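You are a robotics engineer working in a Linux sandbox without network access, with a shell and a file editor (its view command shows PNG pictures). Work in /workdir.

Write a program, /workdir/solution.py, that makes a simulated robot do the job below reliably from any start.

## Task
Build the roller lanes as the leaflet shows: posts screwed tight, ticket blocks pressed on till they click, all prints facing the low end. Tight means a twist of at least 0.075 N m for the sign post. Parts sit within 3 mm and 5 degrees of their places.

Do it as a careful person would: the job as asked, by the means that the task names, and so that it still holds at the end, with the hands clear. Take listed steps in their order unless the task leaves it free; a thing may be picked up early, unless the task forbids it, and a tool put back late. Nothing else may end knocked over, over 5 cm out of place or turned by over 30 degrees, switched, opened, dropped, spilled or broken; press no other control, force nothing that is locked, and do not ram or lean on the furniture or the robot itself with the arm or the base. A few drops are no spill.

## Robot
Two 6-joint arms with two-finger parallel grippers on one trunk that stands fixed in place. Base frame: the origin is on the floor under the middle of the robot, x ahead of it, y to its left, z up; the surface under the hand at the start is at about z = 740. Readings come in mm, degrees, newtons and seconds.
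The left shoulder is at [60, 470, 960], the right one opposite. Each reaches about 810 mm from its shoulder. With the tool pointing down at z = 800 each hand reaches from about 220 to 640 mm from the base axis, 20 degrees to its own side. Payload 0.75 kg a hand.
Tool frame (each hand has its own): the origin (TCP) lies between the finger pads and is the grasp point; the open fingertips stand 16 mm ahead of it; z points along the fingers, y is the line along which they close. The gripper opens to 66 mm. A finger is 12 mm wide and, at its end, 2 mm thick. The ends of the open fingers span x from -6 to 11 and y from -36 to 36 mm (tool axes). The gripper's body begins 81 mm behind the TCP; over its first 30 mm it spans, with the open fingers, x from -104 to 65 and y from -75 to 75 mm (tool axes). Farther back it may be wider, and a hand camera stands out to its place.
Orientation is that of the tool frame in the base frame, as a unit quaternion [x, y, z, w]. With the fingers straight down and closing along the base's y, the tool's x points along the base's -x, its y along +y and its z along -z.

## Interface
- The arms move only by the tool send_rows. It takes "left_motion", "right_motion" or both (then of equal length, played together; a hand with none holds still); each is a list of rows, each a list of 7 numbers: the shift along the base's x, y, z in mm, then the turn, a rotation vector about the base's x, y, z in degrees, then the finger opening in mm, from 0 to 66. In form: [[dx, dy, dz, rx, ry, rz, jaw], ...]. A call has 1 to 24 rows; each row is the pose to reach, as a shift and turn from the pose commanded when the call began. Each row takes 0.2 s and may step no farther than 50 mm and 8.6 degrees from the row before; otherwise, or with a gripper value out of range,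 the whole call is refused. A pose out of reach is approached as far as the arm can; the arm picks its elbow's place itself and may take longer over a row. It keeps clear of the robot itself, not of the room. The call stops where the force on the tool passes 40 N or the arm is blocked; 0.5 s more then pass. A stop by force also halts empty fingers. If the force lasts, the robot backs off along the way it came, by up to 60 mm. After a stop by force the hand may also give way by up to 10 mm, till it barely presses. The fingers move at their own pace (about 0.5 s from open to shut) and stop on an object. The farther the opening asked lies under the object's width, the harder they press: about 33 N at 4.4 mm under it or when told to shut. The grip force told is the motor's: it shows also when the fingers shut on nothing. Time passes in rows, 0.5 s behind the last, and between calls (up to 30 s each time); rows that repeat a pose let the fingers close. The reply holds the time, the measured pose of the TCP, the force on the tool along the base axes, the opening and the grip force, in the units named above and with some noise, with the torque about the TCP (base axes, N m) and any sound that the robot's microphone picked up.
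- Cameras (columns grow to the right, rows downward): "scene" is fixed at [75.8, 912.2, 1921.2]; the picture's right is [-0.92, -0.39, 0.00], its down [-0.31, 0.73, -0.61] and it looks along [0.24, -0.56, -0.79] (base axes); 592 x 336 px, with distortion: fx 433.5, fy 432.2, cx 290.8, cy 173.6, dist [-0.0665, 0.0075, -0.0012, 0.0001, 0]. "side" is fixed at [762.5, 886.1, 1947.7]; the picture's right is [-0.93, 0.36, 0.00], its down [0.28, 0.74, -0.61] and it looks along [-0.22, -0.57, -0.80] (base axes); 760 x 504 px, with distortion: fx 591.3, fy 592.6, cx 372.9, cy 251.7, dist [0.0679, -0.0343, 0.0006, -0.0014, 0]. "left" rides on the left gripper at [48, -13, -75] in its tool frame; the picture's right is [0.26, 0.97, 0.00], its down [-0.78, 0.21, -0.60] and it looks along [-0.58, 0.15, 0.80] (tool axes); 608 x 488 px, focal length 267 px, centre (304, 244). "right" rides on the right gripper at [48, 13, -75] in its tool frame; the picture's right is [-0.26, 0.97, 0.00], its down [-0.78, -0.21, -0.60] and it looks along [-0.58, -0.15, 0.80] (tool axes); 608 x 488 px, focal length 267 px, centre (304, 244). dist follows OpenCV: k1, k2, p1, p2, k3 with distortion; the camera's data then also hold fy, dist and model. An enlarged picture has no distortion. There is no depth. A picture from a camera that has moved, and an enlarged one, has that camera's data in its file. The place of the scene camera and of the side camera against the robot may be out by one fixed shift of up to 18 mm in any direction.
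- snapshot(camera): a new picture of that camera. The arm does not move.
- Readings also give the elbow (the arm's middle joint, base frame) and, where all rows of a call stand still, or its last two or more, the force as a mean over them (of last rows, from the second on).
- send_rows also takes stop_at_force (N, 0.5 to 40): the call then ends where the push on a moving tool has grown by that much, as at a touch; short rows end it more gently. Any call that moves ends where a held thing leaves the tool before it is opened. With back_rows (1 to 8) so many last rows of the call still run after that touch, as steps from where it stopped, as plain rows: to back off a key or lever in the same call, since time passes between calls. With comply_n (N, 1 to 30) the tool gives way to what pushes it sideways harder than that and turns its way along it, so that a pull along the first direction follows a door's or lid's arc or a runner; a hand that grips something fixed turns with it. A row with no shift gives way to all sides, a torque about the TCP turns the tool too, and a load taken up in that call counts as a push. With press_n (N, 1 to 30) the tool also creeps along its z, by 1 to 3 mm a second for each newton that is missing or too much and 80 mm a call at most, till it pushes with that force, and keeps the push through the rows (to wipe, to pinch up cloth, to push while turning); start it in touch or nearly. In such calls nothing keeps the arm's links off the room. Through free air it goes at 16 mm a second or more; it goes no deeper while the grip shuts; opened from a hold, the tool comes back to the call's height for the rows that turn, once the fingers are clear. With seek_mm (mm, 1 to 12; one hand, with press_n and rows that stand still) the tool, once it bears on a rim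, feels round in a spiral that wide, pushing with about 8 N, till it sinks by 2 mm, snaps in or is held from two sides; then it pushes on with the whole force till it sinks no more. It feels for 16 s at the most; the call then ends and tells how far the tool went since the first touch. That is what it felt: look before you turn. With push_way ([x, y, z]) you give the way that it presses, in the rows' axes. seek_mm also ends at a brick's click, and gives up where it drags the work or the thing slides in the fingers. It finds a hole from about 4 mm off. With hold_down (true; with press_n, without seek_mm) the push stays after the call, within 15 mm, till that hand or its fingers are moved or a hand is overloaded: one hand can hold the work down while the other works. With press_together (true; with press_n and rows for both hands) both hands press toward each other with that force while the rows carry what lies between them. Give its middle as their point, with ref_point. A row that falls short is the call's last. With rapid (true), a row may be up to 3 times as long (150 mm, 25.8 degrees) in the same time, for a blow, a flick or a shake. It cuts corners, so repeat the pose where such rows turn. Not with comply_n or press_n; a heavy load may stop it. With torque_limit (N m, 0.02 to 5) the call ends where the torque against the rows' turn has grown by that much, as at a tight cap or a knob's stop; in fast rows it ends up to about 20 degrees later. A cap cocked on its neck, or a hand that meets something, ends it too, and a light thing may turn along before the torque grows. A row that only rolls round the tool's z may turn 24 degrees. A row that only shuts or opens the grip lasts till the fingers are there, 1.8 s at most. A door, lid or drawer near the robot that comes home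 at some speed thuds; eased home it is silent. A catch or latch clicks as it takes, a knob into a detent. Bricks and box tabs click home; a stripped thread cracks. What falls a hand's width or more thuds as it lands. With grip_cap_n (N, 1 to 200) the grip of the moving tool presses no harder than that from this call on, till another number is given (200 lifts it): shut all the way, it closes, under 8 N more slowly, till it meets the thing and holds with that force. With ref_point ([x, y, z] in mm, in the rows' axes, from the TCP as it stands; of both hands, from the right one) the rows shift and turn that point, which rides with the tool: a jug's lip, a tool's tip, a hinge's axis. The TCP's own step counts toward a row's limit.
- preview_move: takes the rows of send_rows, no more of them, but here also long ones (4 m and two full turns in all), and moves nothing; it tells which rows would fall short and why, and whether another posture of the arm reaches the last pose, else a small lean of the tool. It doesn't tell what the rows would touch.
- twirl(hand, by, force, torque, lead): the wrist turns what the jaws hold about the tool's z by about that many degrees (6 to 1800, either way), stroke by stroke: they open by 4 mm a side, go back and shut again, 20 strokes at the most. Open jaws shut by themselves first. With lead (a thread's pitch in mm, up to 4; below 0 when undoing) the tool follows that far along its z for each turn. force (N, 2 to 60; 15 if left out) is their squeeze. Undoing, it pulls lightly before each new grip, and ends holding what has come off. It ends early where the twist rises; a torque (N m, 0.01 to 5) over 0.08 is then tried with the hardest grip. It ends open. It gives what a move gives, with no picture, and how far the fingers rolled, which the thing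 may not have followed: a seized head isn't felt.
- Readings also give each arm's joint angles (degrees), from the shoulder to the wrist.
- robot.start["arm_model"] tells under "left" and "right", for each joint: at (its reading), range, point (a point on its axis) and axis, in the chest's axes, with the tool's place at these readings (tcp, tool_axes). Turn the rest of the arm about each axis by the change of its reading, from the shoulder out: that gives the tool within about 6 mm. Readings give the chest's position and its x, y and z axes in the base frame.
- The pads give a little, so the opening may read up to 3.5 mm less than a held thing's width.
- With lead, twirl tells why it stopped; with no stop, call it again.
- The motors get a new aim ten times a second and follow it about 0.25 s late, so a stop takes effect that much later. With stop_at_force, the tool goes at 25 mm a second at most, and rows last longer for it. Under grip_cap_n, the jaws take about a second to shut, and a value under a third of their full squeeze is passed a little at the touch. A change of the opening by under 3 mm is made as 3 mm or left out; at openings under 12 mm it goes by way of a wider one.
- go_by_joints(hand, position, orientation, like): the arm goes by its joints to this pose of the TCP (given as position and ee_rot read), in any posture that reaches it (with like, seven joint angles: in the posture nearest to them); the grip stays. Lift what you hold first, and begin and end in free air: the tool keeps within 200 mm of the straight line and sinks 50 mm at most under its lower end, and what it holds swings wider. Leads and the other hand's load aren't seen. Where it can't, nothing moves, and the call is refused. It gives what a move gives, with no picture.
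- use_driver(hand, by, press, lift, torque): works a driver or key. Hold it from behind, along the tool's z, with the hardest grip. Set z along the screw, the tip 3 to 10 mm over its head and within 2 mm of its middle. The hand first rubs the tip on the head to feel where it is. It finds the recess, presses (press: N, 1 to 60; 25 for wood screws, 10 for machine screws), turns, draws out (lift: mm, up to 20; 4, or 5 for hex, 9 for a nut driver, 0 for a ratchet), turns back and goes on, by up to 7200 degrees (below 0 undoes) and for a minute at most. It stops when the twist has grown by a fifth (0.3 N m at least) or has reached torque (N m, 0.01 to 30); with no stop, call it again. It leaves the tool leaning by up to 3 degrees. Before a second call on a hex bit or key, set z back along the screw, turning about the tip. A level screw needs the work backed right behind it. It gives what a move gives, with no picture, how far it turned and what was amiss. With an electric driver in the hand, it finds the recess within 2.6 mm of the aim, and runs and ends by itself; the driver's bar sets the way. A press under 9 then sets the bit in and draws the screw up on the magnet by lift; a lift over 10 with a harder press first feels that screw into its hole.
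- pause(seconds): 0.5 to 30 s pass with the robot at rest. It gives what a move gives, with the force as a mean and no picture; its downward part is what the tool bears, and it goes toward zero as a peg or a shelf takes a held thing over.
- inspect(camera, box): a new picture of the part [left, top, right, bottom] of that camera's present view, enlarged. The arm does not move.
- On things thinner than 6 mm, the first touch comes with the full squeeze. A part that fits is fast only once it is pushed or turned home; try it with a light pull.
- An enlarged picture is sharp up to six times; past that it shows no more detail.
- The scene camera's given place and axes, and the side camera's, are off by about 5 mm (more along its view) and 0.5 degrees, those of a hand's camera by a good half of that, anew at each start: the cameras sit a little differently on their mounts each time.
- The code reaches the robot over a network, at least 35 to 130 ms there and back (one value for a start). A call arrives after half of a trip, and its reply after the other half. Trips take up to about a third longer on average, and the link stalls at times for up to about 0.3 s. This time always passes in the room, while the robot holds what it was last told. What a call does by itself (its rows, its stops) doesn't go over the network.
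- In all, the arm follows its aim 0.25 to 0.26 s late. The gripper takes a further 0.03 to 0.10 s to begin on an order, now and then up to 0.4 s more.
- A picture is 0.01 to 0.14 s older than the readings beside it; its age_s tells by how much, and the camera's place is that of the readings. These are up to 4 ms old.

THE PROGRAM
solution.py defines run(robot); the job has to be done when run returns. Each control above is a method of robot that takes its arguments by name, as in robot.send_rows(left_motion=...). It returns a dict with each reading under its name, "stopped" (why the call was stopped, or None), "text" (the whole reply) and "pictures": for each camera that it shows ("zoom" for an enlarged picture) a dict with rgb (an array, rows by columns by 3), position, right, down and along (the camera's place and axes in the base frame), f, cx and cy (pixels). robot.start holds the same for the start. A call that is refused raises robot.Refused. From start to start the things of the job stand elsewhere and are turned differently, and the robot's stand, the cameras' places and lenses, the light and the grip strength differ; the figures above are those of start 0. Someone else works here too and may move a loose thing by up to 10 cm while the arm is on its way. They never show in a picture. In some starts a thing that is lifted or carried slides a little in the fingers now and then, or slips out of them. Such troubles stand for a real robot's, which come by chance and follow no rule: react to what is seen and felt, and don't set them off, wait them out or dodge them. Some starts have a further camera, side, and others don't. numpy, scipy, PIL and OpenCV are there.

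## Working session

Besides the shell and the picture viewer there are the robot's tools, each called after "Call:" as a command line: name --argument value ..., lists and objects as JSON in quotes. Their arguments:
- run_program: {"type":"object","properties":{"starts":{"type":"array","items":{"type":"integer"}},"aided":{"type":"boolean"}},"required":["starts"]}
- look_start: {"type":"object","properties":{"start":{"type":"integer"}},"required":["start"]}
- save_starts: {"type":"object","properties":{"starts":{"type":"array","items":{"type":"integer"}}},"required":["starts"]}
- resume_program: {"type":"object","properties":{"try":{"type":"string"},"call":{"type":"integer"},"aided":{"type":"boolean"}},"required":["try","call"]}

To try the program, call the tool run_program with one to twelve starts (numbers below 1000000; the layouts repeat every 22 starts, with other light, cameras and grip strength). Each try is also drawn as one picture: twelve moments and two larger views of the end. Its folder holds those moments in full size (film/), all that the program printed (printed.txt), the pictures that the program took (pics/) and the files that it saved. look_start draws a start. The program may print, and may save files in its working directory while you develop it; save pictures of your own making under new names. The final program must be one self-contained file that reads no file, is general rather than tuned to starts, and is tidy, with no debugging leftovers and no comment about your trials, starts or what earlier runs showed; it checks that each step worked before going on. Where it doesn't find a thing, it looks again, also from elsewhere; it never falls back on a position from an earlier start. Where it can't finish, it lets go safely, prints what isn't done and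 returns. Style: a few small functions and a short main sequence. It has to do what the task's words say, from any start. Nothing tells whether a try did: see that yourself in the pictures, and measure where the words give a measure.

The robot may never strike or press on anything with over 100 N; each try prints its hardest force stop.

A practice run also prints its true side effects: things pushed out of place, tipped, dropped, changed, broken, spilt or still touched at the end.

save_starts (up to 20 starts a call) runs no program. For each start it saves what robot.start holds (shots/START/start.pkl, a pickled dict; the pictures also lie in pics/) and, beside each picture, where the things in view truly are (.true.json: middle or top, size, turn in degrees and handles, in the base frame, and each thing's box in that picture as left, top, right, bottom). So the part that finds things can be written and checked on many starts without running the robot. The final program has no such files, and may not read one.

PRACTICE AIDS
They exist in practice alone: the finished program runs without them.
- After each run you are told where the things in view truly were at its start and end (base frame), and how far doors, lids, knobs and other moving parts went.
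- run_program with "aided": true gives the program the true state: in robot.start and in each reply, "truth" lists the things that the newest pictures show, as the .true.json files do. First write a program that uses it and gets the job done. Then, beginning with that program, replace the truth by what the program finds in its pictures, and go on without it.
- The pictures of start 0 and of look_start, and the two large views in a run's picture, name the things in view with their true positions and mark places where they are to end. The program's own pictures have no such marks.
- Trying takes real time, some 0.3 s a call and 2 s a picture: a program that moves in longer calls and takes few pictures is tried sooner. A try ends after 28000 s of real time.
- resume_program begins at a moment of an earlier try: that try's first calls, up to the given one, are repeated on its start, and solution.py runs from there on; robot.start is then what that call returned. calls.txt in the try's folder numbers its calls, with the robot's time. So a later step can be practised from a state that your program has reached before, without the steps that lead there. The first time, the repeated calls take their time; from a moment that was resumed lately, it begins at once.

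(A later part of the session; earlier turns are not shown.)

```bash
cd /workdir; sed -n 288,400p src/j_bench.py; sed -n 1,40p src/k_skills.py
```

```text
    say("  fixture", fixture.kind.name, len(views), "%.2f" % fit.share, fit.count, step_of(inverse(fixture.place) @ fit.place))
    show(views, [(shape, fit.place)])
    if fit.share < 0.4:
        raise Trouble("the %s is not where it was" % fixture.kind.name)
    if len(views) > 1:
        fit = Fit(views[1:], shape, fit.place, (1, 1, 1, 0.05, 0.05, 0.05))
    fixture.local = level(fit.place, fixture.local[2, 3])
    return fit.place


def sight_part(views, thing, hiders, spread=(4, 4, 2.5, 1.5, 1.5, 4)):
    """The pose of a loose part, or of one in the other hand."""
    guess = flat(*thing.middle, yaw_of(thing.place))
    shape = thing.shape.at(inverse(guess) @ thing.place)
    fit = best_fit(views, shape, guess, [flat_lattice(10, 11, 8, 5)], spread, hiders, (8, 5, 3, 2, 2))
    if fit.share < 0.5 and thing.fixture:
        swung = fit_held(views, thing.shape.at(thing.local), thing.fixture.tool, hiders).place
        fit = Fit(views, shape, swung @ inverse(thing.fixture.tool) @ guess, spread, (12, 8, 5, 3, 2, 2), hiders)
    say("  part", thing.kind.name, "%.2f" % fit.share, fit.count, step_of(inverse(guess) @ fit.place))
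    show(views, [(shape, fit.place)], hiders)
    if fit.share < 0.5:
        raise Trouble("the %s is not where it was" % thing.kind.name)
    return fit.place @ inverse(guess) @ thing.place


def side_view(bench, thing):
    """A picture of a held part from the other hand, and the pose of the hand that showed it; both hands come back."""
    arm, other, here = thing.fixture, bench.other(thing.fixture), thing.fixture.tool
    bench.park(other)
    other.grip(66)
    bench.go(arm, pointing((370, 30 * arm.sign, 1000), 0))
    bench.go(other, viewpoint(other, thing.middle, 80 * arm.sign, 50, 80 * arm.sign, 260))
    view, there = snap(other), arm.tool
    bench.park(other)
    bench.go(arm, here)
    return view, there


def fit_held(views, shape, tool, hiders=()):
    """The fingers centre a part, but it can slide along the pads and swing; the less so, the likelier."""
    spread = 3, 0.6, 3, 0.8, 4, 0.8
    starts = scan(views[-1], shape, tool, lattice((1.5, 2, 3, 2, 0, 0), (3, 11, 5, 7, 1, 1)), hiders, 3)
    fits = [Fit(views, shape, start, spread, (5, 3, 2, 2), hiders) for start in starts]
    fits.append(best_fit(views, shape, tool, [lattice((10, 0, 8, 0, 14, 0), (17, 1, 9, 1, 23, 1))], spread, hiders))
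    fit = max(fits, key=lambda fit: fit.count * fit.share / max(length((fit.place - tool)[:3, 3]) + 22, 25))
    return challenge(views, shape, fit, lattice((18, 0, 16, 0, 42, 0), (25, 1, 23, 1, 43, 1)), spread, hiders)


def sight_held(bench, views, thing):
    """Finds where a part really sits in the fingers; in doubt the other hand has a look as well."""
    if views[0].width < 1.2:
        raise Trouble("the %s has slipped out" % thing.kind.name)
    thing.local = stepped(np.eye(4), step_of(thing.local @ thing.grip) * [1, 0, 1, 0, 1, 0]) @ inverse(thing.grip)
    shape, tool = thing.shape.at(thing.local), views[0].tool
    fit = side = fit_held(views, shape, tool)
    say("  held", thing.kind.name, "%.2f" % fit.share, fit.count, step_of(inverse(tool) @ fit.place))
    show(views, [(shape, fit.place)])
    if fit.share < DOUBTFUL:
        view, there = side_view(bench, thing)
        side = fit_held([view], shape, there, [(hand(round(views[0].width)), there)])
        say("  side", thing.kind.name, "%.2f" % side.share, side.count, step_of(inverse(there) @ side.place))
        show([view], [(shape, side.place)], [(hand(round(views[0].width)), there)])
        if side.share > 0.6:
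            steps = lattice((4, 0, 4, 0, 0, 0), (9, 1, 9, 1, 1, 1))
            fit = best_fit(views, shape, tool @ inverse(there) @ side.place, [steps], (2, 0.6, 2, 0.8, 1, 0.8))
            say("  both", thing.kind.name, "%.2f" % fit.share, fit.count, step_of(inverse(tool) @ fit.place))
    if max(fit.share, side.share - 0.2) < 0.4:
        raise Trouble("the %s can't be made out in the hand" % thing.kind.name)
    thing.local = inverse(tool) @ fit.place @ thing.local


def examine(bench, thing):
    """Reads from close by which way round a printed part lies."""
    kind, relief, looks = thing.kind, bench.relief(), []
    pairs, scores = list(zip(kind.marks[::2], kind.marks[1::2])), 0
    for arm, heading, lean, toward in itertools.product(bench.arms, range(0, 360, 30), (0, 20, 40), range(0, 360, 45)):
        tool = viewpoint(arm, thing.middle, heading, lean, toward, 230)
        square = min(max(facing(tool @ arm.lens, thing.place, mark) for mark in pair) for pair in pairs)
        if square > 0.35 and arm.spare(tool) > 6 and relief.admits(tool, 66, 25):
            looks.append((min(square, 0.65) - strain(arm, tool) / 20, arm, tool))
    for _, arm, tool in sorted(looks, key=lambda look: -look[0])[:40:min(len(looks) // 4 + 1, 10)]:
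        bench.park(bench.other(arm))
        arm.grip(66)
        bench.go(arm, tool)
        pixel = carry(inverse(arm.lens) @ inverse(arm.tool), thing.middle)[:2] * 267 / 220 + (304, 244)
        half = 30 + 1.2 * length(kind.shape.cloud - kind.middle).max()
        view = snap(arm, np.clip([pixel - half, pixel + half], 0, (608, 488)).astype(int).ravel().tolist())
        place = sight_part([view], thing, bench.hiders(thing.middle, thing))
        pivot = np.mean([mark[0] for mark in kind.marks[:2]], 0)
        twins = [place @ about(pivot, by) for by in (0 * Z, 180 * Z, 180 * X, 180 * Y)[:2 * len(pairs)]]
        scores += np.array([marks_agree(view, kind, twin) for twin in twins])
        say("  marks", np.array(scores))
        if max(scores) > max(len(pairs) - 0.5, sorted(scores)[-2] + 1):
            thing.local, thing.examined = twins[np.argmax(scores)], True
            return
    raise Trouble("the print of the %s can't be made out" % kind.name)


# ---------------------------------------------------------------- handling

BETWEEN = (152, 70, 456, 314)
ASIDES = (0, 0), (0, 0), (1.4, 0), (-1.4, 0), (2.6, 0), (-2.6, 0), (0.7, 2), (-0.7, -2)


def withdraw(arm):
    arm.line(backed(arm.tool, 20), pace=6)
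    arm.line(raised(arm, arm.tool, 50))


def close_on(arm, tool, opening, width, name, askance=0, settle=False):
    """Moves in along the fingers and shuts them on something of a known width; they may settle lower half way."""
    arm.grip(opening)
    arm.line(backed(tool, 16), pace=15)
    arm.approach(backed(tool, 12), within=0.8, tries=4, way=tool[:3, 2])
    arm.advance(backed(tool, 12), tool, 5)
    say("  at grip", arm.miss(tool))
    if length(arm.miss(tool)) > 7:
        raise Trouble("something is in the way to the %s" % name)
    with suppress(Trouble):
        if settle:
            arm.grip(width + 3)
            arm.press(-2 * UP)
            say("  settled", arm.miss(tool), arm.width)
        arm.grip(0)
    state(arm, "  shut")
    if not max(width - 4, 1.2) < arm.width < width + (2.5 + askance / 3) * (name != "roller"):
        raise Trouble("the fingers missed the %s" % name)


def pick(bench, thing, grip):
    """Looks at a part, takes it and lifts it. A grip from aslant goes down till a finger touches the table."""
    arm, kind, relief, holder = grip.arm, thing.kind, bench.relief(), thing.fixture
    over = backed(askew(kind, thing.place, grip.k, grip.nudge), 55)
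    up = next(up for up in range(0, 200, 15) if relief.admits(raised(arm, over, up), 66, 8))
    bench.park(bench.other(arm))
    arm.grip(66)
```

```bash
cd /workdir; cat src/i_plan.py src/h_find.py
```

```text
# ---------------------------------------------------------------- planning

Grip = namedtuple("Grip", "arm k nudge opening")
DEAR = 7.0
NUDGES = np.array(list(itertools.product((0, -15, 15, -30, 30, -45, 45),
                                         (0, -8, 8, -20, 20, -32, 32, -44, 44, -54, 54))))


def strain(arm, tools, lift=0.0):
    """What tool poses cost an arm: leaning, the ends of its range and mishaps count; out of reach is endless."""
    lean, costs = angle(tools[..., :3, 2], -UP), np.full(tools.shape[:-2], np.inf)
    near = (lean < 75) & (arm.stretch(tools) < REACH)
    if near.any():
        spare = np.minimum(arm.spare(tools[near]), arm.spare(pose(lift * UP) @ tools[near]) + 3)
        far = (arm.stretch(tools[near]) - 560).clip(0)
        costs[near] = np.where(spare > 3, (lean[near] / 40) ** 2 + (far / 40) ** 2 + 6 / spare.clip(1), np.inf)
    for mishap in arm.mishaps:
        off = abs(tools - mishap)[..., :3, :]
        costs += 0.4 * (DEAR - costs).clip(0) * (length(off[..., 3]) < 90) * (off[..., :3].max((-2, -1)) < 0.3)
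    return costs


def cheapest(costs, limit=DEAR):
    """The indices of an array's entries under a limit, the least first."""
    under = np.argwhere(costs < limit)
    return [tuple(index) for index in under[np.argsort(costs[costs < limit], kind="stable")]]


def raised(arm, tool, by):
    """A pose higher up, drawn in toward the shoulder as far as the reach needs it."""
    tool = shifted(tool, by * UP)
    inward = unit((arm.shoulder - tool[:3, 3]) * [1, 1, 0])
    while arm.stretch(tool) > REACH - 2 and length((arm.shoulder - tool[:3, 3])[:2]) > 200:
        tool = shifted(tool, 2 * inward)
    return tool


def askew(kind, place, k, nudge):
    """The tool poses of some grips, turned about the point held: round the upright, and rolled across the jaws."""
    tools, points = place @ kind.grips[k], carry(place, kind.points[k])
    tools[..., :3, 3] -= points
    tools[..., :3, :] = turn(nudge[0] * UP) @ turn(nudge[1] * unit(np.cross(tools[..., :3, 1], UP))) @ tools[..., :3, :]
    tools[..., :3, 3] += points
    return tools


class Takes:
    """The ways for an arm to take a part. A loose part may be met askew, as the closing fingers swing it into line."""

    def __init__(self, arm, thing, relief, nudged):
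        self.arm, self.thing, self.relief = arm, thing, relief
        kind, place = thing.kind, thing.place
        self.nudges = NUDGES if nudged and not thing.fixture else NUDGES[:1]
        self.costs = np.full((len(self.nudges), len(kind.grips)), np.inf)
        axes = place[2, :3] @ kind.grips[:, :3, :3]
        ks = np.flatnonzero((axes[:, 2] < -0.2) & (abs(axes[:, 1]) < 0.6))
        for costs, nudge in zip(self.costs, self.nudges):
            costs[ks] = strain(arm, askew(kind, place, ks, nudge), 10) + kind.costs[ks] + length(nudge) / 20

    def grip(self, n, k):
        """This way as a grip, or None where the hand has no room."""
        kind, place, nudge = self.thing.kind, self.thing.place, self.nudges[n]
        tool, slant = askew(kind, place, k, nudge), 0.6 * abs(nudge[0]) + 0.4 * abs(nudge[1]) * (kind.name != "roller")
        for play, least in ((12, -2.5), (5, -3)) if n else ((12, 0.5),):
            opening = kind.opening(k, play + round(slant))
            if (self.relief.admits(tool, opening, least) and self.relief.admits(backed(tool, 20), opening)
                    and kind.fits(k) and (not n or self.swings(tool, opening, k, nudge))):
                return Grip(self.arm, k, nudge, opening)

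    def swings(self, tool, opening, k, nudge):
        """Whether the fingers get round the part as it lies and round nothing else, and it has room to swing."""
        kind, place = self.thing.kind, self.thing.place
        swung = carry(askew(kind, place, k, nudge * [1, 0]) @ inverse(kind.grips[k]), kind.shape.cloud)
        return (self.relief.room(swung[swung[:, 2] > TABLE + 12], 2) > -self.relief.give
                and apart(hand(opening), tool, kind.shape, place) > 1.4
                and all(self.relief.admits(tool, less, -5, 0) for less in range(opening - 9, kind.widths[k] + 3, -9)))


class Sets:
    """What it costs an arm to set a part down, in each grip, at the best of some places."""

    def __init__(self, arm, kind, places, relief):
        self.arm, self.kind, self.places, self.relief = arm, kind, places, relief
        self.costs = strain(arm, places[:, None] @ kind.grips, kind.entry + 15) + kind.costs
        self.least, self.tried = self.costs.min(0, initial=np.inf), set()

    def cost(self, k):
        while (n := self.costs[:, k].argmin(), k) not in self.tried and self.costs[n, k] < DEAR:
            self.tried.add((n, k))
            tool, opening = self.places[n] @ self.kind.grips[k], self.kind.opening(k, 7)
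            free = self.relief.admits(tool, opening) and self.kind.fits(k)
            self.costs[n, k] += 0.7 * (not self.relief.admits(tool, opening, 3, 4)) if free else np.inf
        self.least[k] = self.costs[n, k] if self.costs[n, k] < DEAR else np.inf
        return self.least[k]


class Relay:
    """What it costs an arm to hand a part on to the arm that sets it down, in each grip."""

    def __init__(self, arm, onward):
        self.arm, self.kind, self.onward, self.relief = arm, onward.kind, onward, onward.relief
        self.least, self.known = self.kind.costs + onward.least.min() + 2.5, {}

    def cost(self, k):
        kind = self.kind
        if kind.likeness[k] not in self.known and len(self.known) < 100 and kind.fits(k):
            cost, _, _ = meeting(self.arm, inverse(kind.grips[k]), kind.widths[k], self.onward, 3, 7)
            self.known[kind.likeness[k]] = cost + 2
        return self.known.get(kind.likeness[k], np.inf)


@lru_cache(maxsize=2)
def offers(arm):
    """Tool poses in which an arm can hold a part out to the other one, and their costs."""
    tools = np.array([pointing((x, arm.sign * 15, 985), heading, lean, -arm.sign * toward) for x in (330, 400)
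                      for heading in range(0, 360, 20) for lean in (15, 35, 55, 72) for toward in range(0, 181, 30)])
    spare = np.minimum(arm.spare(tools), arm.spare(tools @ pose((0, 0, -60))))
    return tools[spare > 8], 6 / spare[spare > 8]


def meeting(giver, hold, width, onward, tries=15, clear=5):
    """The best way to pass a held part to the other hand: its cost, the giver's pose and the taker's grip."""
    taker, kind, (tools, costs), best = onward.arm, onward.kind, offers(giver), (np.inf, None, None)
    takings = hold @ kind.grips
    splay = angle(takings[:, :3, 2], Z)
    elsewhere = length(carry(hold, kind.points) - (2.5, 0, 8)) > 2 * clear
    awkward = np.where(elsewhere & (splay > 55), ((splay - 100) / 60) ** 2, np.inf)
    for k, in cheapest(awkward + onward.least, 2 * DEAR)[:600]:
        if awkward[k] + onward.least[k] > best[0] or not tries:
            break
        room = apart(hand(round(width)), np.eye(4), hand(kind.opening(k)), takings[k])
        if room > clear and apart(hand(round(width)), np.eye(4), hand(66), backed(takings[k], 55)) > clear + 2:
            spare = np.minimum(taker.spare(tools @ takings[k]), taker.spare(tools @ backed(takings[k], 70)))
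            gap = giver.sign * (tools @ [0, 0, -HAND, 1] - tools @ takings[k] @ [0, 0, -HAND, 1])[:, 1]
            total = np.where((spare > 8) & (gap > 170), costs + 6 / spare.clip(1) + 60 / gap.clip(1), np.inf)
            total += awkward[k]
            free = (n for n, in cheapest(total) if onward.relief.admits(tools[n], width, 30)
                    and onward.relief.admits(tools[n] @ takings[k], 66, 30))
            n = next(free, None)
            cost = np.inf if n is None else total[n] + onward.cost(k) + max(7 - room, 0)
            tries -= cost < np.inf
            if cost < best[0]:
                best = cost, tools[n], k
    return best


def plan(take, onward, limit):
    """The cost and the grip of the cheapest way under a limit to take a part and pass it on, or set it down."""
    best, floor = (limit, None), take.costs + onward.least
    for n, k in cheapest(floor, limit):
        if floor[n, k] > best[0] - 0.3:
            break
        grip = take.grip(n, k) if take.costs[n, k] + onward.least[k] < best[0] else None
        if grip and take.costs[n, k] + onward.cost(k) < best[0]:
            best = take.costs[n, k] + onward.cost(k), grip
    return best


def tiptoe(point, heading, lean, toward):
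    """A tool pose that has the lowest corner of the shut finger tips at a point, and that corner."""
    tool, tips = pointing(point, heading, lean, toward), corners((-4, 10), (-2, 2), [17])
    tip = np.average(tips, 0, np.exp(-2 * tips @ tool[2, :3]))
    return tool @ pose(-tip), tip


def pokes(arms, point, push=0 * X):
    """The ways to touch a point with the shut finger tips and go on by a push, the easiest first: arm, tool and tip."""
    ways = itertools.product(range(0, 360, 30), range(0, 61, 10), range(0, 360, 20))
    tools, tips = map(np.array, zip(*(tiptoe(point, *way) for way in ways)))
    costs = [np.maximum(strain(arm, tools, 20), strain(arm, pose(push) @ tools)) for arm in arms]
    return [(arms[side], tools[n], tips[n]) for side, n in cheapest(np.array(costs))]


def shoves(thing, tops, traces):
    """Starting points and pushes that bring a part into the open, and not back where it was, the most useful first."""
    cloud, found = carry(thing.place, thing.shape.cloud), []
    walls, steps = [grown(tops, margin) for margin in (0, 24)], np.arange(0, 71, 5)[:, None, None]
    for way in turn(np.arange(0, 360, 10)[:, None] * UP) @ X:
        hit, hemmed = ((under(wall, cloud + steps * way) > cloud[:, 2] + 5).mean(1) for wall in walls)
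        run = np.cumprod(hit < hit[0] + 0.04).sum() - 1
        ahead, aside = (cloud - thing.middle) @ way, abs((cloud - thing.middle) @ np.cross(way, UP))
        rear = (aside < 16) & (ahead < ahead[aside < 16].min(initial=0) + 8)
        if run > 4 and rear.any():
            start = cloud[rear].mean(0) - 14 * way
            start[2] = max(cloud[rear, 2].max() - 14, under(walls[0], start + steps[:run + 3] * way).max() + 4)
            back = any(angle(spot - thing.middle, way) < 45 for spot in traces if length(spot - thing.middle) < 100)
            if start[2] < cloud[rear, 2].max() - 4:
                found.append((hemmed[run] - run / 100 + back, start, (5 * run + 8) * way))
    return [way[1:] for way in sorted(found, key=lambda way: way[0])]


def travel(arm, goal, relief, points):
    """Swings an arm to a pose so that some points of the tool pass over or round whatever is in between."""
    ends = np.array([arm.tool, goal])
    rooms = {margin: [relief.room(carry(tool, points), margin) for tool in ends] for margin in relief.tops}

    def clear(tool, climb, most, *margins):
        rise = climb * length((ends - tool)[:, :3, 3]) - 4
        return all(relief.room(carry(tool, points), margin) > min(most, *(rooms[margin] + rise)) for margin in margins)

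    cares = (0.5, 28, 10, 2), (0.2, 28, 10, 2), (0.5, 28, 10), (0.5, 28, 4), (0, 28, 10), (0, 8, 10), (0, 8, 4)
    asides = [(0, up) for up in range(0, 300, 50)] + [(90, 0), (90, 90)]
    detours = sorted(itertools.product(asides, repeat=2), key=np.sum)
    for care, detour in itertools.product(cares, detours):
        marks = [raised(arm, backed(tool, by), up) for tool, (by, up) in zip(ends, detour) if by or up]
        joints = arm.joints(np.array([arm.tool, *marks, goal]))
        path = np.vstack([np.linspace(a, b, 8 + int(abs(b - a).max() / 3)) for a, b in zip(joints, joints[1:])])
        if all(arm.spare(mark) > 0 for mark in marks) and all(clear(arm.forward(q), *care) for q in path):
            if care != cares[0]: say("  low way", care)
            return arm.swing(*marks, goal)
    raise Trouble("no free way for the %s hand" % arm.side)


# ---------------------------------------------------------------- finding things

SURE, LIKELY, DOUBTFUL = 0.9, 0.66, 0.6
CHANCE = np.random.default_rng(0)


def mosaic(views, colours, z):
    """How much of some colours the views show over each cell of the table, at a height."""
    total, weight, grid = 0.0, 1e-16, np.float32(GRID + z * UP)
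    for view in views:
        into = np.float32(inverse(view.camera))
        seen = cv2.transform(grid, into[:3])
        at = np.float32(view.pixels(seen))
        masks = np.uint8(np.dstack([view.clear, np.any([view.colours[colour] for colour in colours], 0)]))
        clear, coloured = cv2.split(cv2.remap(masks, at, None, cv2.INTER_NEAREST))
        trust = clear * (seen[..., 2] > 15) / np.einsum("ijk,ijk->ij", seen, seen) ** 2
        total, weight = total + trust * coloured, weight + trust
    return np.float32(total / weight)


def patches(mask, least, area):
    """The parts of a mask that are at least so wide and so large."""
    wide = grown(1 - grown(1 - np.uint8(mask), least / 2), least / 2)
    _, labels, stats, _ = cv2.connectedComponentsWithStats(wide)
    return wide * (stats[labels, cv2.CC_STAT_AREA] * CELL ** 2 > area)


def filled(points, size=SIZE):
    return cv2.fillConvexPoly(np.zeros(size[::-1], np.float32), cv2.convexHull(np.int32(points)), 1)


def best_cover(mask, points):
    """The flat pose at which the outline of some points covers a mask best, with least of the mask around it."""
    half, best = int(length(points[:, :2]).max() / CELL) + 8, (-np.inf, None)
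    for yaw in np.arange(0, 180, 6):
        inside = filled(np.rint(carry(flat(0, 0, 0, yaw), points)[:, :2] / CELL + half), (2 * half + 1,) * 2)
        around = grown(inside, 14) - grown(inside, 4)
        score = cv2.filter2D(mask, -1, inside / inside.sum() - 0.8 * around / around.sum(), borderType=0)
        at = np.unravel_index(score.argmax(), score.shape)
        if score[at] > best[0]:
            best = score[at], flat(*GRID[at], yaw)
    return best


def facing(camera, place, mark):
    """How squarely a camera looks at a mark."""
    middle, across, up, _ = mark
    return unit(carry(inverse(place), camera[:3, 3]) - middle) @ unit(np.cross(across, up))


def marks_agree(view, kind, place):
    """From 1 down to -1 for each mark in view: whether prints and holes show where they should, and only there."""
    total, grid = 0.0, lattice((1, 1), (15, 15))
    for mark in kind.marks:
        middle, across, up, sign = mark
        seen = carry(inverse(view.camera) @ place, middle + grid @ [across, up])
        shown = view.shows(seen)
        if facing(view.camera, place, mark) > 0.3 and shown.mean() > 0.75:
            light = view.pick(view.smooth, view.pixels(seen[shown]))[:, :2].sum(1)
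            ramp = np.c_[grid[shown], np.ones(len(light))]
            share, faint = (50, 0.38) if kind.name == "header" else (12, 0.11)
            dim, bright = np.percentile(light / (ramp @ np.linalg.lstsq(ramp, light, rcond=None)[0]), [share, 85])
            total += sign * np.clip(1.8 * ((1 - dim / bright) / faint - 1), -1, 1)
    return total


def best_fit(views, shape, guess, lattices, spread, hiders=(), reaches=(10, 6, 4, 3, 2, 2)):
    """The best fit from a guess and from scans round it, which grow wider while no fit is good."""
    fits = [Fit(views, shape, guess, spread, reaches, hiders)]
    for steps in lattices:
        starts = scan(views[0], shape, guess, steps, hiders)
        fits += [Fit(views, shape, start, spread, reaches, hiders) for start in starts]
        best = max(fits, key=lambda fit: fit.count * fit.share)
        if best.share > 0.68:
            break
    return best


def challenge(views, shape, fit, steps, spread, hiders=()):
    """A fit, or a clearly better one that lies some steps off or is slid along the shape's length."""
    ways = unit(shape.edges[:, 1] - shape.edges[:, 0])
    along = ways[abs(ways @ np.linalg.eigh(np.cov(shape.cloud.T))[1][:, 2]).argmax()]
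    for moves, tries in ((steps, 12), (np.outer(np.arange(-45, 45, 0.5), np.r_[along, 0, 0, 0]), 3)):
        starts = scan(views[-1], shape, fit.place, moves, hiders, tries) if fit.share < 0.86 else []
        rivals = [Fit(views, shape, start, spread, (8, 5, 3, 2, 2), hiders) for start in starts]
        better = [rival for rival in rivals if rival.share > max(fit.share + 0.08, 0.6) and rival.count > fit.count]
        fit = max(better, key=lambda rival: rival.count * rival.share, default=fit)
        if better: say("  challenged %.2f" % fit.share)
    return fit


def consensus(views, kind, shape, base, rest, hiders):
    """How well the nearest views show a thing that rests near a base, and the pose that they give it."""
    def worth(view):
        seen = carry(inverse(view.camera) @ base @ rest, shape.cloud)
        return view.shows(seen).mean() ** 2 / length(seen).mean()

    views, steps = sorted(views, key=worth)[-3:], flat_lattice(10, 9, 4, 3)
    fits = [best_fit([view], shape.at(rest), base, [steps], (4, 4, 3, 1, 2, 3), hiders, (5, 3, 2)) for view in views]
    weights = np.array([fit.count * fit.share for fit in fits]) + 1e-6
    shares = [min(fit.share, fit.count / 14) + 0.1 * marks_agree(view, kind, fit.place @ rest)
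              for view, fit in zip(views, fits)]
    step = np.average([step_of(inverse(base) @ fit.place) for fit in fits], 0, weights)
    return np.average(shares, weights=weights), stepped(base, step) @ rest


def locate(views, kind, shape, count, free, ground, hiders):
    """Scores and places, the best first, of things of a kind on the free cells, till so many of them are sure."""
    outlines, places = [carry(rest, kind.painted.cloud) for rest in kind.rests[:3]], []
    masks = [mosaic(views, kind.colours, TABLE + np.clip(14, top / 2, top)) for top in np.max(outlines, 1)[:, 2]]
    for _ in range(count + 3):
        found = []
        for rest, points, mask in zip(kind.rests, outlines, masks):
            cover, where = best_cover(mask * free, points)
            covered = filled(cells(carry(where, points)))
            for flip in (0, 180) if cover > 0.3 else ():
                base = where @ flat(0, 0, np.average(ground.clip(0, TRAY_TOP), weights=covered), flip)
                share, place = consensus(views, kind, shape, base, rest, hiders)
                found.append((share + 0.2 * cover - kind.unusual * (rest is not kind.rests[0]), place, covered))
        if not found or sum(score > SURE for score, _ in places) == count:
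            break
        score, place, covered = max(found, key=lambda f: f[0])
        free = free * (1 - grown(covered, 2))
        places.append((score, place))
    say("  locate", kind.name, *["%.2f@%d,%d" % (score, *carry(place, kind.middle)[:2]) for score, place in places])
    return [(score, place) for score, place in sorted(places, key=lambda p: -p[0]) if score > LIKELY]


def unexplained(view, colour, things, free):
    """What speaks for a stray part at each pixel over the free cells: its colour off and on known parts, and edges."""
    into, ends = inverse(view.camera), GRID[::50, ::50].reshape(-1, 3) + TABLE * UP
    ends = ends[carry(into, ends)[:, 2] > 50]
    warp = cv2.findHomography(np.float32(cells(ends)), view.pixels(carry(into, ends)))[0]
    seen = view.clear * cv2.warpPerspective(np.float32(free), warp, tuple(view.size))
    parts = sum(view.cover(thing.shape, into @ thing.place) for thing in things if thing.kind.entry)
    known = cv2.dilate(np.uint8(parts), np.ones((5, 5))) > 0
    coloured = cv2.dilate(cv2.erode(np.uint8(view.colours[colour]), np.ones((3, 3))), np.ones((7, 7)))
    signs = [~known * (1.3 * coloured - 0.3), known * coloured, np.where(known, 0.3, 1) * length(view.slopes)]
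    return np.float32(seen * signs).transpose(1, 2, 0)


def twins(kind, place):
    """The poses that give a part much the same outline: slid along and rolled round its length, and end for end."""
    sizes = np.ptp(kind.shape.cloud, axis=0)
    across, _, along = np.eye(3)[np.argsort(sizes)]
    slides = [pose(share * sizes * along) for share in (-0.2, 0, 0.2)]
    return np.array([place @ a @ b @ c for a, b, c in itertools.product(slides, spins(along, 45), spins(across, 180))])


def breed(views, signs, kind, tops, spots, turns, spreads, trusts, play=70):
    """Evolves lines of poses of a part that rests on some tops; gives the best of each line and how well it shows."""
    points = CHANCE.choice(kind.shape.cloud, 70)
    weights = np.where(kind.painted.distance(points)[:, None] < 0.1, trusts, trusts * Z) / len(points)
    for spread in spreads:
        cloud = (points - kind.pivot) @ turns.swapaxes(-1, -2) + spots[..., None, :]
        gap = (cloud[..., 2] - under(tops, cloud)).min(-1)
        fall = (gap - gap.clip(0, play))[..., None] * UP
        cloud, spots = cloud - fall[..., None, :], spots - fall
        blurred = [cv2.GaussianBlur(sign, (0, 0), spread / 2) for sign in signs]
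        shown = sum(view.pick(sign, view.pixels(carry(inverse(view.camera), cloud)))
                    for view, sign in zip(views, blurred))
        scores = (shown * weights).sum((-2, -1)) * np.exp(-((spots[..., 2] - under(tops, spots)) / 130) ** 2)
        best = np.arange(len(scores))[:, None], np.argsort(-scores)[:, np.arange(250) % min(scores.shape[1], 25)]
        spots, turns = spots[best], turns[best]
        found = sorted(zip(scores.max(1), map(pose, spots[:, 0], turns[:, 0])), key=lambda find: -find[0])
        noise = CHANCE.normal(0, spread, (2, *spots.shape)) * CHANCE.uniform(size=(*spots.shape[:2], 1))
        spots, turns = spots + noise[0], turn(1.5 * noise[1].reshape(-1, 3)).reshape(turns.shape) @ turns
    return found


def hunt(views, kind, things, free):
    """Rough poses for a part where most of its colour is unexplained."""
    signs, tops = [unexplained(view, kind.colours[0], things, free) for view in views], -grown(-heights(things), 4)
    turns, spots = Rotation.random(30000, 0).as_matrix().reshape(15, -1, 3, 3), CHANCE.choice(GRID[free], (15, 2000))
    finds = [breed(views, signs, kind, tops, spots[k::3], turns[k::3], (12, 10, 8), (1, 0.2, 0), 14)[0]
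             for k in range(3)]
    score, place = max(finds, key=lambda find: find[0])
    say("  hunt", kind.name, "%.2f" % score, place[:3, 3])
    if score < 0.2:
        return []
    spots, turns, tops = np.tile(place[:3, 3], (15, 600, 1)), turns[:, :600], tops.clip(TABLE, DECK_TOP)
    place = breed(views, signs, kind, tops, spots, turns, (10, 8, 6, 5, 4, 3), (1, 0.4, 0.5))[0][1]
    lines = twins(kind, place)[:, None]
    found = breed(views, signs, kind, tops, lines[..., :3, 3], lines[..., :3, :3], (8, 6, 5, 4, 3, 3, 2, 2), (1, 0.8, 2))
    places = [place @ pose(-kind.pivot) for _, place in found]
    return [place for k, place in enumerate(places) if not any(kind.sits(place, other) for other in places[:k])][:12]


def make_out(views, kind, guesses, hiders):
    """How well the views show a part in the best of some rough poses, and the pose that they give it."""
    def worth(view):
        return len(view.samples(kind.shape, guesses[0], hiders)[0])

    def best(starts):
        fits = [Fit(near, centred, start, (4, 4, 4, 6, 6, 6), (10, 6, 4, 3), hiders) for start in starts]
        return max(fits, key=lambda fit: fit.count * fit.share).place

    near, centred = sorted(views, key=worth)[-5:], kind.from_afar.at(pose(-kind.middle))
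    place = best(guesses @ pose(kind.middle))
    place = best([place @ pose(by=by) for by in 14 * np.r_[np.eye(3), -np.eye(3), [0 * X]]])
    base = flat(*place[:3, 3], yaw_of(place))
    share, place = consensus(near, kind, kind.from_afar, base, inverse(base) @ place @ pose(-kind.middle), hiders)
    inside = carry(place, (kind.painted.cloud + kind.pivot) / 2)
    tint = np.median([view.pick(view.colours[kind.colours[0]], view.pixels(carry(inverse(view.camera), inside))).mean()
                      for view in near])
    buried = sum((shape.distance(carry(inverse(at), inside)) < 0).mean() for shape, at in hiders)
    say("    tint", "%.2f %.2f %.2f" % (share, tint, buried))
    return share - max(0.3 - tint, 0) - 3 * max(buried - 0.03, 0), place
```

```bash
cd /workdir; ls; ls runs 2>/dev/null | tail -3; cat tools/tt.sh; cat tools/lr.py; cat tools/sc.py; cat tools/t164.py; cat tools/t155.py; cat dev/common.py dev/chaos.py 2>/dev/null
```

```text
bak
build.sh
dev
pics
runs
shots
solution.py
src
start0
tmp
tools
052_start151
052_start152
052_start153
#!/bin/bash
r=$1; shift; for s in ${@:-$(ls -d /workdir/runs/${r}_start* | sed 's/.*start//')}; do echo "## $s"; grep "^DROP\|^TROUBLE\|  stray\|^shove\|settled\|^GAVE\|^DONE\|Error" /workdir/runs/${r}_start$s/out.txt | grep -v "for practice" | sed "s/\[('.*//; s/; the comm.*//; s/\([0-9]\{2,3\}\)\.[0-9]*/\1/g; s/  */ /g; s/TROUBLE/T/" | cut -c1-110 | tr '\n' '|'; echo; done
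from off import *
import off
def load(run,start='*'):
    d=glob.glob('/workdir/runs/%03d_start%s'%(run,start))[0]; s=int(d.split('start')[-1]); B=Bench(FakeRobot(s%22 if s%22<20 else 0)); L=pickle.load(open(d+'/log.pkl','rb'))
    return d,B,L
def restore(B,d):
    d=pickle.load(open(d,'rb'))
    for A,own in zip(B.arms,d['arms']): A.__dict__.update({k:v for k,v in own.items() if k not in('robot','reply')})
    B.__dict__.update({k:v for k,v in d['bench'].items() if k!='robot'}); B.things=[Thing(KINDS[n],None) for n,_,_ in d['things']]
    for t,(_,f,own) in zip(B.things,d['things']): t.__dict__.update(own); t.fixture=None if f is None else B.arms[f=='right'] if isinstance(f,str) else B.things[f]
def views(B,L,n):
    A=dict(zip(('left','right'),B.arms)); return [view_of(A,e) for e in L if e['kind']=='pic' and e['n']==n]
def before(d,B,n):
    """restores the last checkpoint before picture n"""
    import re
    call=None
    for l in open(d+'/out.txt'):
        if l.startswith('== call'): call=int(l.split()[2])
        if '[s%03d]'%n in l: break
    restore(B,d+'/ck%04d.pkl'%call)
_restore=restore
def restore(B,d):
    _restore(B,d)
    for k,v in B.__dict__.pop('lost',{}).items(): B.traces[k]=[v]
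"""stray cases: state and views as find_stray had them"""
from lr import *
import re,os
G=off.__dict__
def case(run,start,n):
    f='/workdir/tmp/case_%d_%d_%d.pkl'%(run,start,n); d='/workdir/runs/%03d_start%d'%(run,start)
    if not os.path.exists(f):
        if os.path.exists(d+'/log.pkl'):
            L=[e for e in pickle.load(open(d+'/log.pkl','rb')) if e['kind']=='pic']
            P=[e for e in L if e['n']==n]; m=n
            while len([e for e in L if e['n']==m])<20: m-=1
            if m<n: P=[e for e in L if e['n']==m][-22:-10]+P
            pickle.dump(P[-22:],open(f,'wb'))
    B=Bench(FakeRobot(0)); restore(B,d+'/stray%03d.pkl'%n); A=dict(zip(('left','right'),B.arms))
    return B,[view_of(A,e) for e in pickle.load(open(f,'rb'))]
def crops(V,p,n=6,r=90,size=240,shapes=(),hiders=()):
    out=[]
    def worth(v): s=carry(inverse(v.camera),p+lattice((40,40,0),(3,3,1))); return v.shows(s).mean()**2/length(s).mean()
    for v in sorted(V,key=worth)[::-1][:n]:
        s=carry(inverse(v.camera),p); u=v.pixels(s); h=r*v.focal/s[2]; k=size/2/h
        im=cv2.warpAffine(v.rgb[...,::-1],np.array([[k,0,size/2-k*u[0]],[0,k,size/2-k*u[1]]]),(size,size),flags=cv2.INTER_CUBIC)
        for (shape,w),col in zip(shapes,((0,0,255),(0,255,0))):
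            for q in (v.pixels(carry(inverse(v.camera)@w,v.samples(shape,w,hiders)[0]))-u)*k+size/2: cv2.circle(im,tuple(map(int,q)),1,col,-1)
        out.append(im)
    return np.hstack(out)
if __name__=='__main__':
    rows=[]
    for a in sys.argv[1:]:
        x=list(map(int,a.split(':'))); B,V=case(*x[:3]); rows.append(crops(V,np.array(x[3:],float)))
    cv2.imwrite('../tmp/m.jpg',np.vstack(rows))
from sc import *
G['say']=lambda *a:print(*a,flush=True)
d,B,L=load(52,149); restore(B,sorted(glob.glob(d+'/ck*.pkl'))[1]); t=B.one('orange block'); print(t.middle,hemmed_in(B,t))
for A in B.arms:
    T=Takes(A,t,B.relief(t),True); c=cheapest(T.costs,20); ok=[(n,k) for n,k in c[:400] if T.grip(n,k)]; print(A.side,len(c),[round(T.costs[x],1) for x in c[:3]],len(ok),[(round(T.costs[x],1),T.nudges[x[0]]) for x in ok[:3]])
G['pick']=lambda *a:1/0
try: print(move_aside(B,t))
except ZeroDivisionError: print('picks')
"""replay of find_stray on saved cases"""
from sc import *
import resource
def replay(c,name,fresh=True):
    B,V=case(*c[:3]); G['look_round']=lambda b,s:V[12:]; kind=KINDS[name]
    d=take_stock(B,V[:12]) if fresh else []
    B.things=[t for t in B.things if not (t.kind is kind and t.stray)]
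    traced=B.troubles<3 and B.traces[name] and len(c)<4; spot,r=(B.traces[name][-1],220) if traced else (B.one('deck').middle,np.inf)
    return B,V,find_stray(B,aligned(B,V[:12]),kind,d,spot,r)
if __name__=='__main__':
    G['say']=lambda *a:print(*a,flush=True) if a[0].strip() in('hunt','stray') or a[:2]==('  locate',sys.argv[1]) or a[0].strip()=='tint' and float(a[1].split()[0])>.45 else None
    for a in sys.argv[2:]:
        print('##',a); B,V,t=replay(tuple(map(int,a.split(':'))),sys.argv[1]); print('rss',resource.getrusage(0).ru_maxrss//1000)
import pickle, time, os, traceback
np.set_printoptions(precision=2, suppress=True, linewidth=200)
LOG=[]
out=open('out.txt','w')
CALLS=[0]; T0=time.time()
def say(*a): print(*a,file=out,flush=True)
def slim(r): return {a:b for a,b in r.items() if a not in('pictures','truth','arm_model')}
def state(A,tag=''):
    r=A.reply; say(tag,'F',A.force,'M',r[A.side+'_torque'],'w',A.width,r[A.side+'_grasp_force'],r['stopped'] or '',words(r))
def words(r):
    return ' | '.join(l for l in r['text'].split('\n') if not l.startswith(('left_','right_','chest','truth','clock','stopped: None','right joints allow','left joints allow')))[:400]
SHOWN=[0]; LIMIT=[8]; BENCH=[None]
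def show(views,things,hiders=()):
    ims=[]
    for view in views:
        im=(255*(view.rgb[:,:,::-1]/255.)**.75).astype(np.uint8)
        for shape,where in things:
            P,D=view.samples(shape,where,hiders,6)
            for u in view.pixels(carry(inverse(view.camera)@where,P)): cv2.circle(im,(int(u[0]*16),int(u[1]*16)),12,(0,0,255),-1,cv2.LINE_AA,4)
        ims.append(cv2.resize(im,(im.shape[1]*488//im.shape[0],488)))
    LOG.append(dict(kind='show',n=SHOWN[0]+1,places=[w for _,w in things]))
    SHOWN[0]+=1; cv2.imwrite('s%03d.jpg'%SHOWN[0],np.hstack(ims)); say('    [s%03d]'%SHOWN[0])
_snap=snap
def snap(A,box=None,tag=''):
    v=_snap(A,box)
    LOG.append(dict(kind='pic',side=A.side,read=A.read.copy(),width=A.width,tag=tag,n=SHOWN[0]+1,pic=dict(rgb=cv2.imencode('.jpg',v.rgb,[1,97])[1],f=v.focal,cx=v.centre[0]+.5,cy=v.centre[1]+.5,**dict(zip(('right','down','along','position'),(A.forward(A.read)@pose(A.mounts[-1][:3],A.mounts[-1][3:]))[:3].T))))); return v
START=os.getcwd().split('start')[-1]
class Spy:
    def __init__(s,robot): s.robot=robot; s.start=robot.start; s.Refused=robot.Refused; s.last=robot.start
    def __getattr__(s,name):
        def call(**k):
            CALLS[0]+=1; r=s.last=getattr(s.robot,name)(**k); w=words(r)
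            if name=='send_rows' and w: say('    <%d>'%CALLS[0],w)
            return r
        return call
NAMES={'post':'sign post','rail':'side rail','roller':'roller','stop':'front stop','header':'header sign','yellow block':'block','orange block':'block'}
def audit(B,tag):
    if 'truth' not in B.robot.start or not B.things: return
    T=B.robot.snapshot(camera='scene')['truth']; D=[t for t in T if t['name']=='lane deck']
    if not D: return say('  AUDIT no deck')
    d=B.one('deck').place; yaw=D[0]['yaw']; d2=flat(*D[0]['centre'][:2],DECK_TOP,yaw)
    say('  AUDIT deck',step_of(inverse(d)@d2),[(t['name'],carry(inverse(d2),t['centre']).round().tolist(),(t['yaw']-yaw+90)%360-90,t['tilt']) for t in T if NAMES.get(tag,'?') in t['name'] and abs(carry(inverse(d2),t['centre'])[:2]).max()<145])
def census(B):
    if 'truth' not in B.robot.start or not B.things: return
    T=B.robot.snapshot(camera='scene')['truth']; d=inverse(B.one('deck').place); odd=[]
    for t in T:
        own=[x for x in B.things if NAMES.get(x.kind.name,'?') in t['name'] and x.kind.entry]
        if own and (m:=min(length(x.middle-t['centre']) for x in own))>14: odd.append('%s %d,%d,%d (deck %d,%d,%d) yaw %d tilt %d off %d'%(t['name'],*t['centre'],*carry(d,t['centre']),t['yaw'],t['tilt'],m))
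    say('  CENSUS',len(T),odd); LOG.append(dict(kind='truth',n=SHOWN[0]+1,truth=T))
def checkpoint(B,tag=''):
    robot=B.robot
    audit(B,tag) if tag not in('stock','deck') else census(B)
    if 'clock' not in robot.last: robot.pause(seconds=0.5)
    say('== call',CALLS[0],'clock',robot.last['clock'],'real %.0f'%(time.time()-T0),tag); keep=[(A.reply,) for A in B.arms]
    B.robot=None
    for A in B.arms: A.robot=None; A.reply=None
    things=B.things; index=lambda f:None if f is None else f.side if isinstance(f,Arm) else things.index(f)
    d=dict(calls=CALLS[0],arms=[dict(A.__dict__) for A in B.arms],bench={k:v for k,v in B.__dict__.items() if k not in('arms','things')},things=[(t.kind.name,index(t.fixture),{k:v for k,v in t.__dict__.items() if k not in('kind','shape','fixture')}) for t in things])
    pickle.dump(d,open('/workdir/tmp/ck/%s_%.2f.pkl'%(START,robot.last['clock']),'wb')); pickle.dump(d,open('ck%04d.pkl'%CALLS[0],'wb'))
    B.robot=robot
    for A,(r,) in zip(B.arms,keep): A.robot=robot; A.reply=r
def save(B,name):
    things=B.things; index=lambda f:None if f is None else f.side if isinstance(f,Arm) else things.index(f)
    pickle.dump(dict(calls=CALLS[0],arms=[{k:v for k,v in A.__dict__.items() if k not in('robot','reply')} for A in B.arms],bench={k:v for k,v in B.__dict__.items() if k not in('arms','things','robot')},things=[(t.kind.name,index(t.fixture),{k:v for k,v in t.__dict__.items() if k not in('kind','shape','fixture')}) for t in things]),open(name,'wb'))
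_find_stray=find_stray
def find_stray(B,*a):
    save(B,'stray%03d.pkl'%(SHOWN[0]+1)); return _find_stray(B,*a)
def restore(B,d):
    for A,own in zip(B.arms,d['arms']): A.__dict__.update({k:v for k,v in own.items() if k not in('robot','reply')})
    B.__dict__.update({k:v for k,v in d['bench'].items() if k!='robot'}); B.things=[Thing(KINDS[n],None) for n,_,_ in d['things']]
    for t,(_,f,own) in zip(B.things,d['things']): t.__dict__.update(own); t.fixture=None if f is None else B.arms[f=='right'] if isinstance(f,str) else B.things[f]
    CALLS[0]=d['calls']
def setup(robot):
    B=Bench(robot); name='/workdir/tmp/ck/%s_%.2f.pkl'%(START,robot.start['clock'])
    if robot.start['clock']>0: restore(B,pickle.load(open(name,'rb'))); return B
    look_over(B); return B
def main(robot):
    B=Bench(robot); fresh=robot.start['clock']>0
    if fresh: restore(B,pickle.load(open('/workdir/tmp/ck/%s_%.2f.pkl'%(START,robot.start['clock']),'rb')))
    total=0; BENCH[0]=B
    while B.troubles<5 and total<LIMIT[0]:
        try:
            if not fresh: look_over(B)
            fresh=False; build(B); say('DONE troubles',total); print('DONE',total); return
        except (Trouble,robot.Refused) as t:
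            say('TROUBLE',t,[(f.name,f.lineno) for f in traceback.extract_tb(t.__traceback__)][1:]); B.troubles+=1; total+=1; fresh=False
            for A in B.arms: show([snap(A)],[])
            census(B); save(B,'tr%04d.pkl'%CALLS[0])
    give_up(B); say('GAVE UP'); print('GAVE UP')
_take=Arm.take
def take(self,reply):
    _take(self,reply)
    if hasattr(self,'aim'): LOG.append(dict(kind='take',side=self.side,aim=self.aim.copy(),read=self.read.copy(),r=slim(reply),call=CALLS[0]))
Arm.take=take
def run(robot):
    try: main(Spy(robot))
    except Exception: say(traceback.format_exc()); print(traceback.format_exc()[-300:])
    finally: pickle.dump(LOG,open('log.pkl','wb'))
def peek(A,name):
    if 'truth' in A.robot.start:
        T=A.robot.snapshot(camera='scene')['truth']; say('      TRUE',[(t['centre'],t['yaw'],t['tilt']) for t in T if t['name']==name])
LIMIT[0]=14
DICE=np.random.default_rng(int(START)+1000); DROP=[None]; DROPS=[0]; ODDS={'post':.25,'rail':.2,'roller':.15,'stop':.3,'yellow block':.25,'orange block':.25,'header':.4}
_pick=pick
def pick(B,thing,grip):
    again=thing.stray or B.troubles; _pick(B,thing,grip)
    DROP[0]=thing if not again and DICE.uniform()<ODDS[thing.kind.name] and DROPS[0]<5 else None
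_swing=Arm.swing
def swing(A,*goals,**k):
    if DROP[0] is None or DROP[0].fixture is not A: return _swing(A,*goals,**k)
    follow=A.follow; share=DICE.uniform(.35,1.1); A.follow=lambda path:follow(path[:int(share*len(path))+1])
    try: _swing(A,*goals,**k)
    finally: del A.follow
    say('DROP',DROP[0].kind.name,DROP[0].middle,'deck',carry(inverse(BENCH[0].one('deck').place),DROP[0].middle)); DROP[0]=None; DROPS[0]+=1
    A.grip(min(A.width+14,66)); A.grip(0); raise Trouble('dropped for practice')
Arm.swing=swing
```

```bash
cd /workdir; grep -n "locate\|stray\|spot\|hunt\|^==\|^plan\|TROUBLE" runs/052_start149/out.txt | head -30 | cut -c1-200; echo; grep -n "locate\|stray\|spot\|hunt\|^==\|^plan\|TROUBLE" runs/052_start151/out.txt | head -24 | cut -c1-200;  echo; grep -n "locate\|stray\|spot\|hunt\|^==\|^plan\|TROUBLE" runs/052_start152/out.txt | head -24 | cut -c1-200
```

```text
5:  locate deck 1.11@447,115
6:  locate mat 1.13@471,387
7:  locate holder 1.00@450,-237
8:  locate yellow block 1.22@331,332
9:  locate orange block 1.19@652,47
10:  locate header 0.84@756,-302
11:  locate roller 1.00@678,248 1.06@654,470 1.02@323,404 1.05@353,510 1.00@445,325 1.03@497,325 0.98@524,563 1.00@549,328
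26:  hunt header 6.28 [ 726.06 -302.18  782.35]
28:  hunt header 0.14 [ 669.81 -260.87  830.68]
29:  stray header 0.78 [ 739.02 -308.78  763.5 ] [0.01 0.69 0.78]
34:  hunt header 7.73 [ 744.54 -309.39  779.19]
36:  hunt header 0.61 [ 720.07 -337.12  814.12]
38:  stray header 0.74 [ 749.43 -305.77  765.44] [0.22 0.73 0.74 0.74 0.71]
41:== call 112 clock 263.6 real 397 stock
43:== call 114 clock 265.5 real 400 deck
44:plan post [ 469.02 -348.75  815.5 ] 5.7 right [0 0] [  -4.47   -2.58   95.95 -161.14  -43.18  -43.18]
83:== call 182 clock 384.1 real 526 post
102:== call 240 clock 537.1 real 665 post
103:plan post [ 479.84 -294.25  815.5 ] 4.2 right [0 0] [ -1.49  -2.59  75.77 -66.74 115.6   31.12]
125:== call 279 clock 598.8 real 728 post
154:== call 377 clock 806.1 real 924 post
155:plan rail [ 451.44 -227.2   783.75] 5.1 right [0 0] [   0.     16.67   30.08  110.4  -110.4    29.58]
185:== call 428 clock 905.4 real 1033 rail
186:plan rail [ 462.09 -179.03  783.75] 5.4 right [0 0] [   0.     16.67   30.08  110.4  -110.4    29.58]
216:== call 476 clock 1001.6 real 1131 rail
217:plan rail [ 472.3  -129.86  783.75] 1.1 right [0 0] [   0.    -40.06   25.84 -116.4  -116.4   -20.53]
238:== call 514 clock 1064.2 real 1188 rail
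239:plan roller [353.47 510.26 752.35] 1.1 left [0 0] [   4.11    0.      8.92   -0.   -170.     -0.  ]
262:== call 545 clock 1114.8 real 1231 roller
263:plan roller [524.59 563.47 751.12] 1.3 left [0 0] [   4.11    0.      8.92   -0.   -170.     -0.  ]

5:  locate deck 1.15@491,-126
6:  locate mat 1.09@475,185
7:  locate holder 1.07@488,-406
8:  locate yellow block 1.18@692,-161
9:  locate orange block 1.11@653,51
10:  locate header 1.02@568,-623
11:  locate roller 1.03@673,206 1.01@309,110 0.98@684,135 0.91@583,310 0.90@492,316 1.00@455,7 0.87@317,265 0.89@345,296 0.61@770,154
35:  hunt roller 4.33 [330.09 284.37 759.25]
37:  hunt roller 3.52 [493.39 314.52 767.04]
39:  stray roller 0.90 [491.01 314.47 757.59] [-0.   -0.16 -0.08 -0.05 -0.14 -0.23 -0.01 -0.06  0.88  0.75  0.73  0.75  0.9 ]
54:  hunt roller 7.98 [490.91 317.13 767.03]
56:  hunt roller 1.06 [590.33 319.22 776.36]
58:  stray roller 0.87 [490.75 315.12 758.89] [ 0.06  0.18  0.18  0.05 -0.18 -0.18 -0.07 -0.09  0.86  0.81  0.78  0.84  0.87 -2.04]
83:  hunt roller 4.29 [328.17 277.21 761.26]
85:  hunt roller 2.86 [345.85 298.47 769.89]
87:  stray roller 0.77 [317.42 265.55 752.36] [-0.07 -0.12  0.01 -0.1  -0.19 -0.19 -0.05 -0.05 -2.02  0.75  0.74  0.77  0.75]
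111:  hunt roller 2.89 [341.38 296.59 770.32]
113:  hunt roller 1.12 [850.45 345.47 766.42]
115:  stray roller 0.76 [344.87 295.92 752.51] [ 0.   -0.17 -0.05 -0.04 -0.19 -0.19 -0.06 -0.05 -2.07  0.76  0.76  0.46]
118:== call 166 clock 426.2 real 596 stock
119:plan roller [490.75 315.12 758.89] 4.2 left [0 0] [  -2.58    8.21   -4.74  -37.33   80.43 -139.3 ]
140:spot 3.3723015066122715 1.3723015066122715 [ 491.42 -126.24  761.      0.      0.    -86.34] [ 491.42 -126.24  761.      0.      0.    -86.34]
141:plan orange block [653.93  51.65 749.19] 4.9 left [0 0] [  26.99   10.82   16.    -37.89 -104.09  104.09]
152:TROUBLE the left arm was stopped: stopped in row 9 (left hand): the force on the tool passed its limit at 42 N (the readings are from after the stop); the commanded pose is now the measured one [(

5:  locate deck 1.11@410,147
6:  locate mat 1.18@416,443
7:  locate holder 1.05@403,-159
8:  locate yellow block 1.18@692,238
9:  locate orange block 1.21@600,371
10:  locate header 1.02@708,-224
11:  locate roller 0.90@399,639 1.07@676,105 1.09@494,507 1.06@290,616 1.04@443,382 1.03@586,579 1.05@337,504 1.02@287,270
13:== call 76 clock 139.7 real 228 stock
14:spot 0.7970766451022333 -1.2029233548977667 [410.27 147.98 761.     0.     0.   -77.43] [410.27 147.98 761.     0.     0.   -77.43]
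15:plan roller [676.41 105.91 751.03] 5.0 left [ 0 20] [  30.67    0.     10.01   -0.   -150.     -0.  ]
31:plan header [ 708.66 -224.78  765.41] 3.6 right [ 0 20] [-38.72 -12.    36.9  177.27  -0.    31.26]
41:TROUBLE dropped for practice [('build', 2299), ('make_room', 2228), ('move_aside', 1940), ('lay_down', 1874), ('go', 1394), ('travel', 1296), ('swing', 2452)]
45:  locate deck 1.13@410,146
46:  locate mat 1.18@416,443
47:  locate holder 1.04@403,-159
48:  locate yellow block 1.17@692,238
49:  locate orange block 1.17@600,371
50:  locate header 1.06@498,-385
51:  locate roller 1.01@319,750 0.99@394,652 1.09@444,381 1.03@585,579 1.07@290,615 1.06@494,507 1.03@337,505 0.99@287,271
64:  hunt roller 0.29 [210.74 755.22 751.81]
66:  hunt roller 0.28 [284.16 602.4  776.2 ]
68:  stray roller 0.84 [287.35 270.55 753.35] [ 0.09  0.15  0.06  0.03 -0.07 -0.14  0.06 -0.01  0.83  0.84  0.17 -2.06]
71:== call 177 clock 361.5 real 465 stock
72:spot 0.7976274116247488 -1.2023725883752512 [410.27 146.97 761.     0.     0.   -77.42] [410.27 146.97 761.     0.     0.   -77.42]
```

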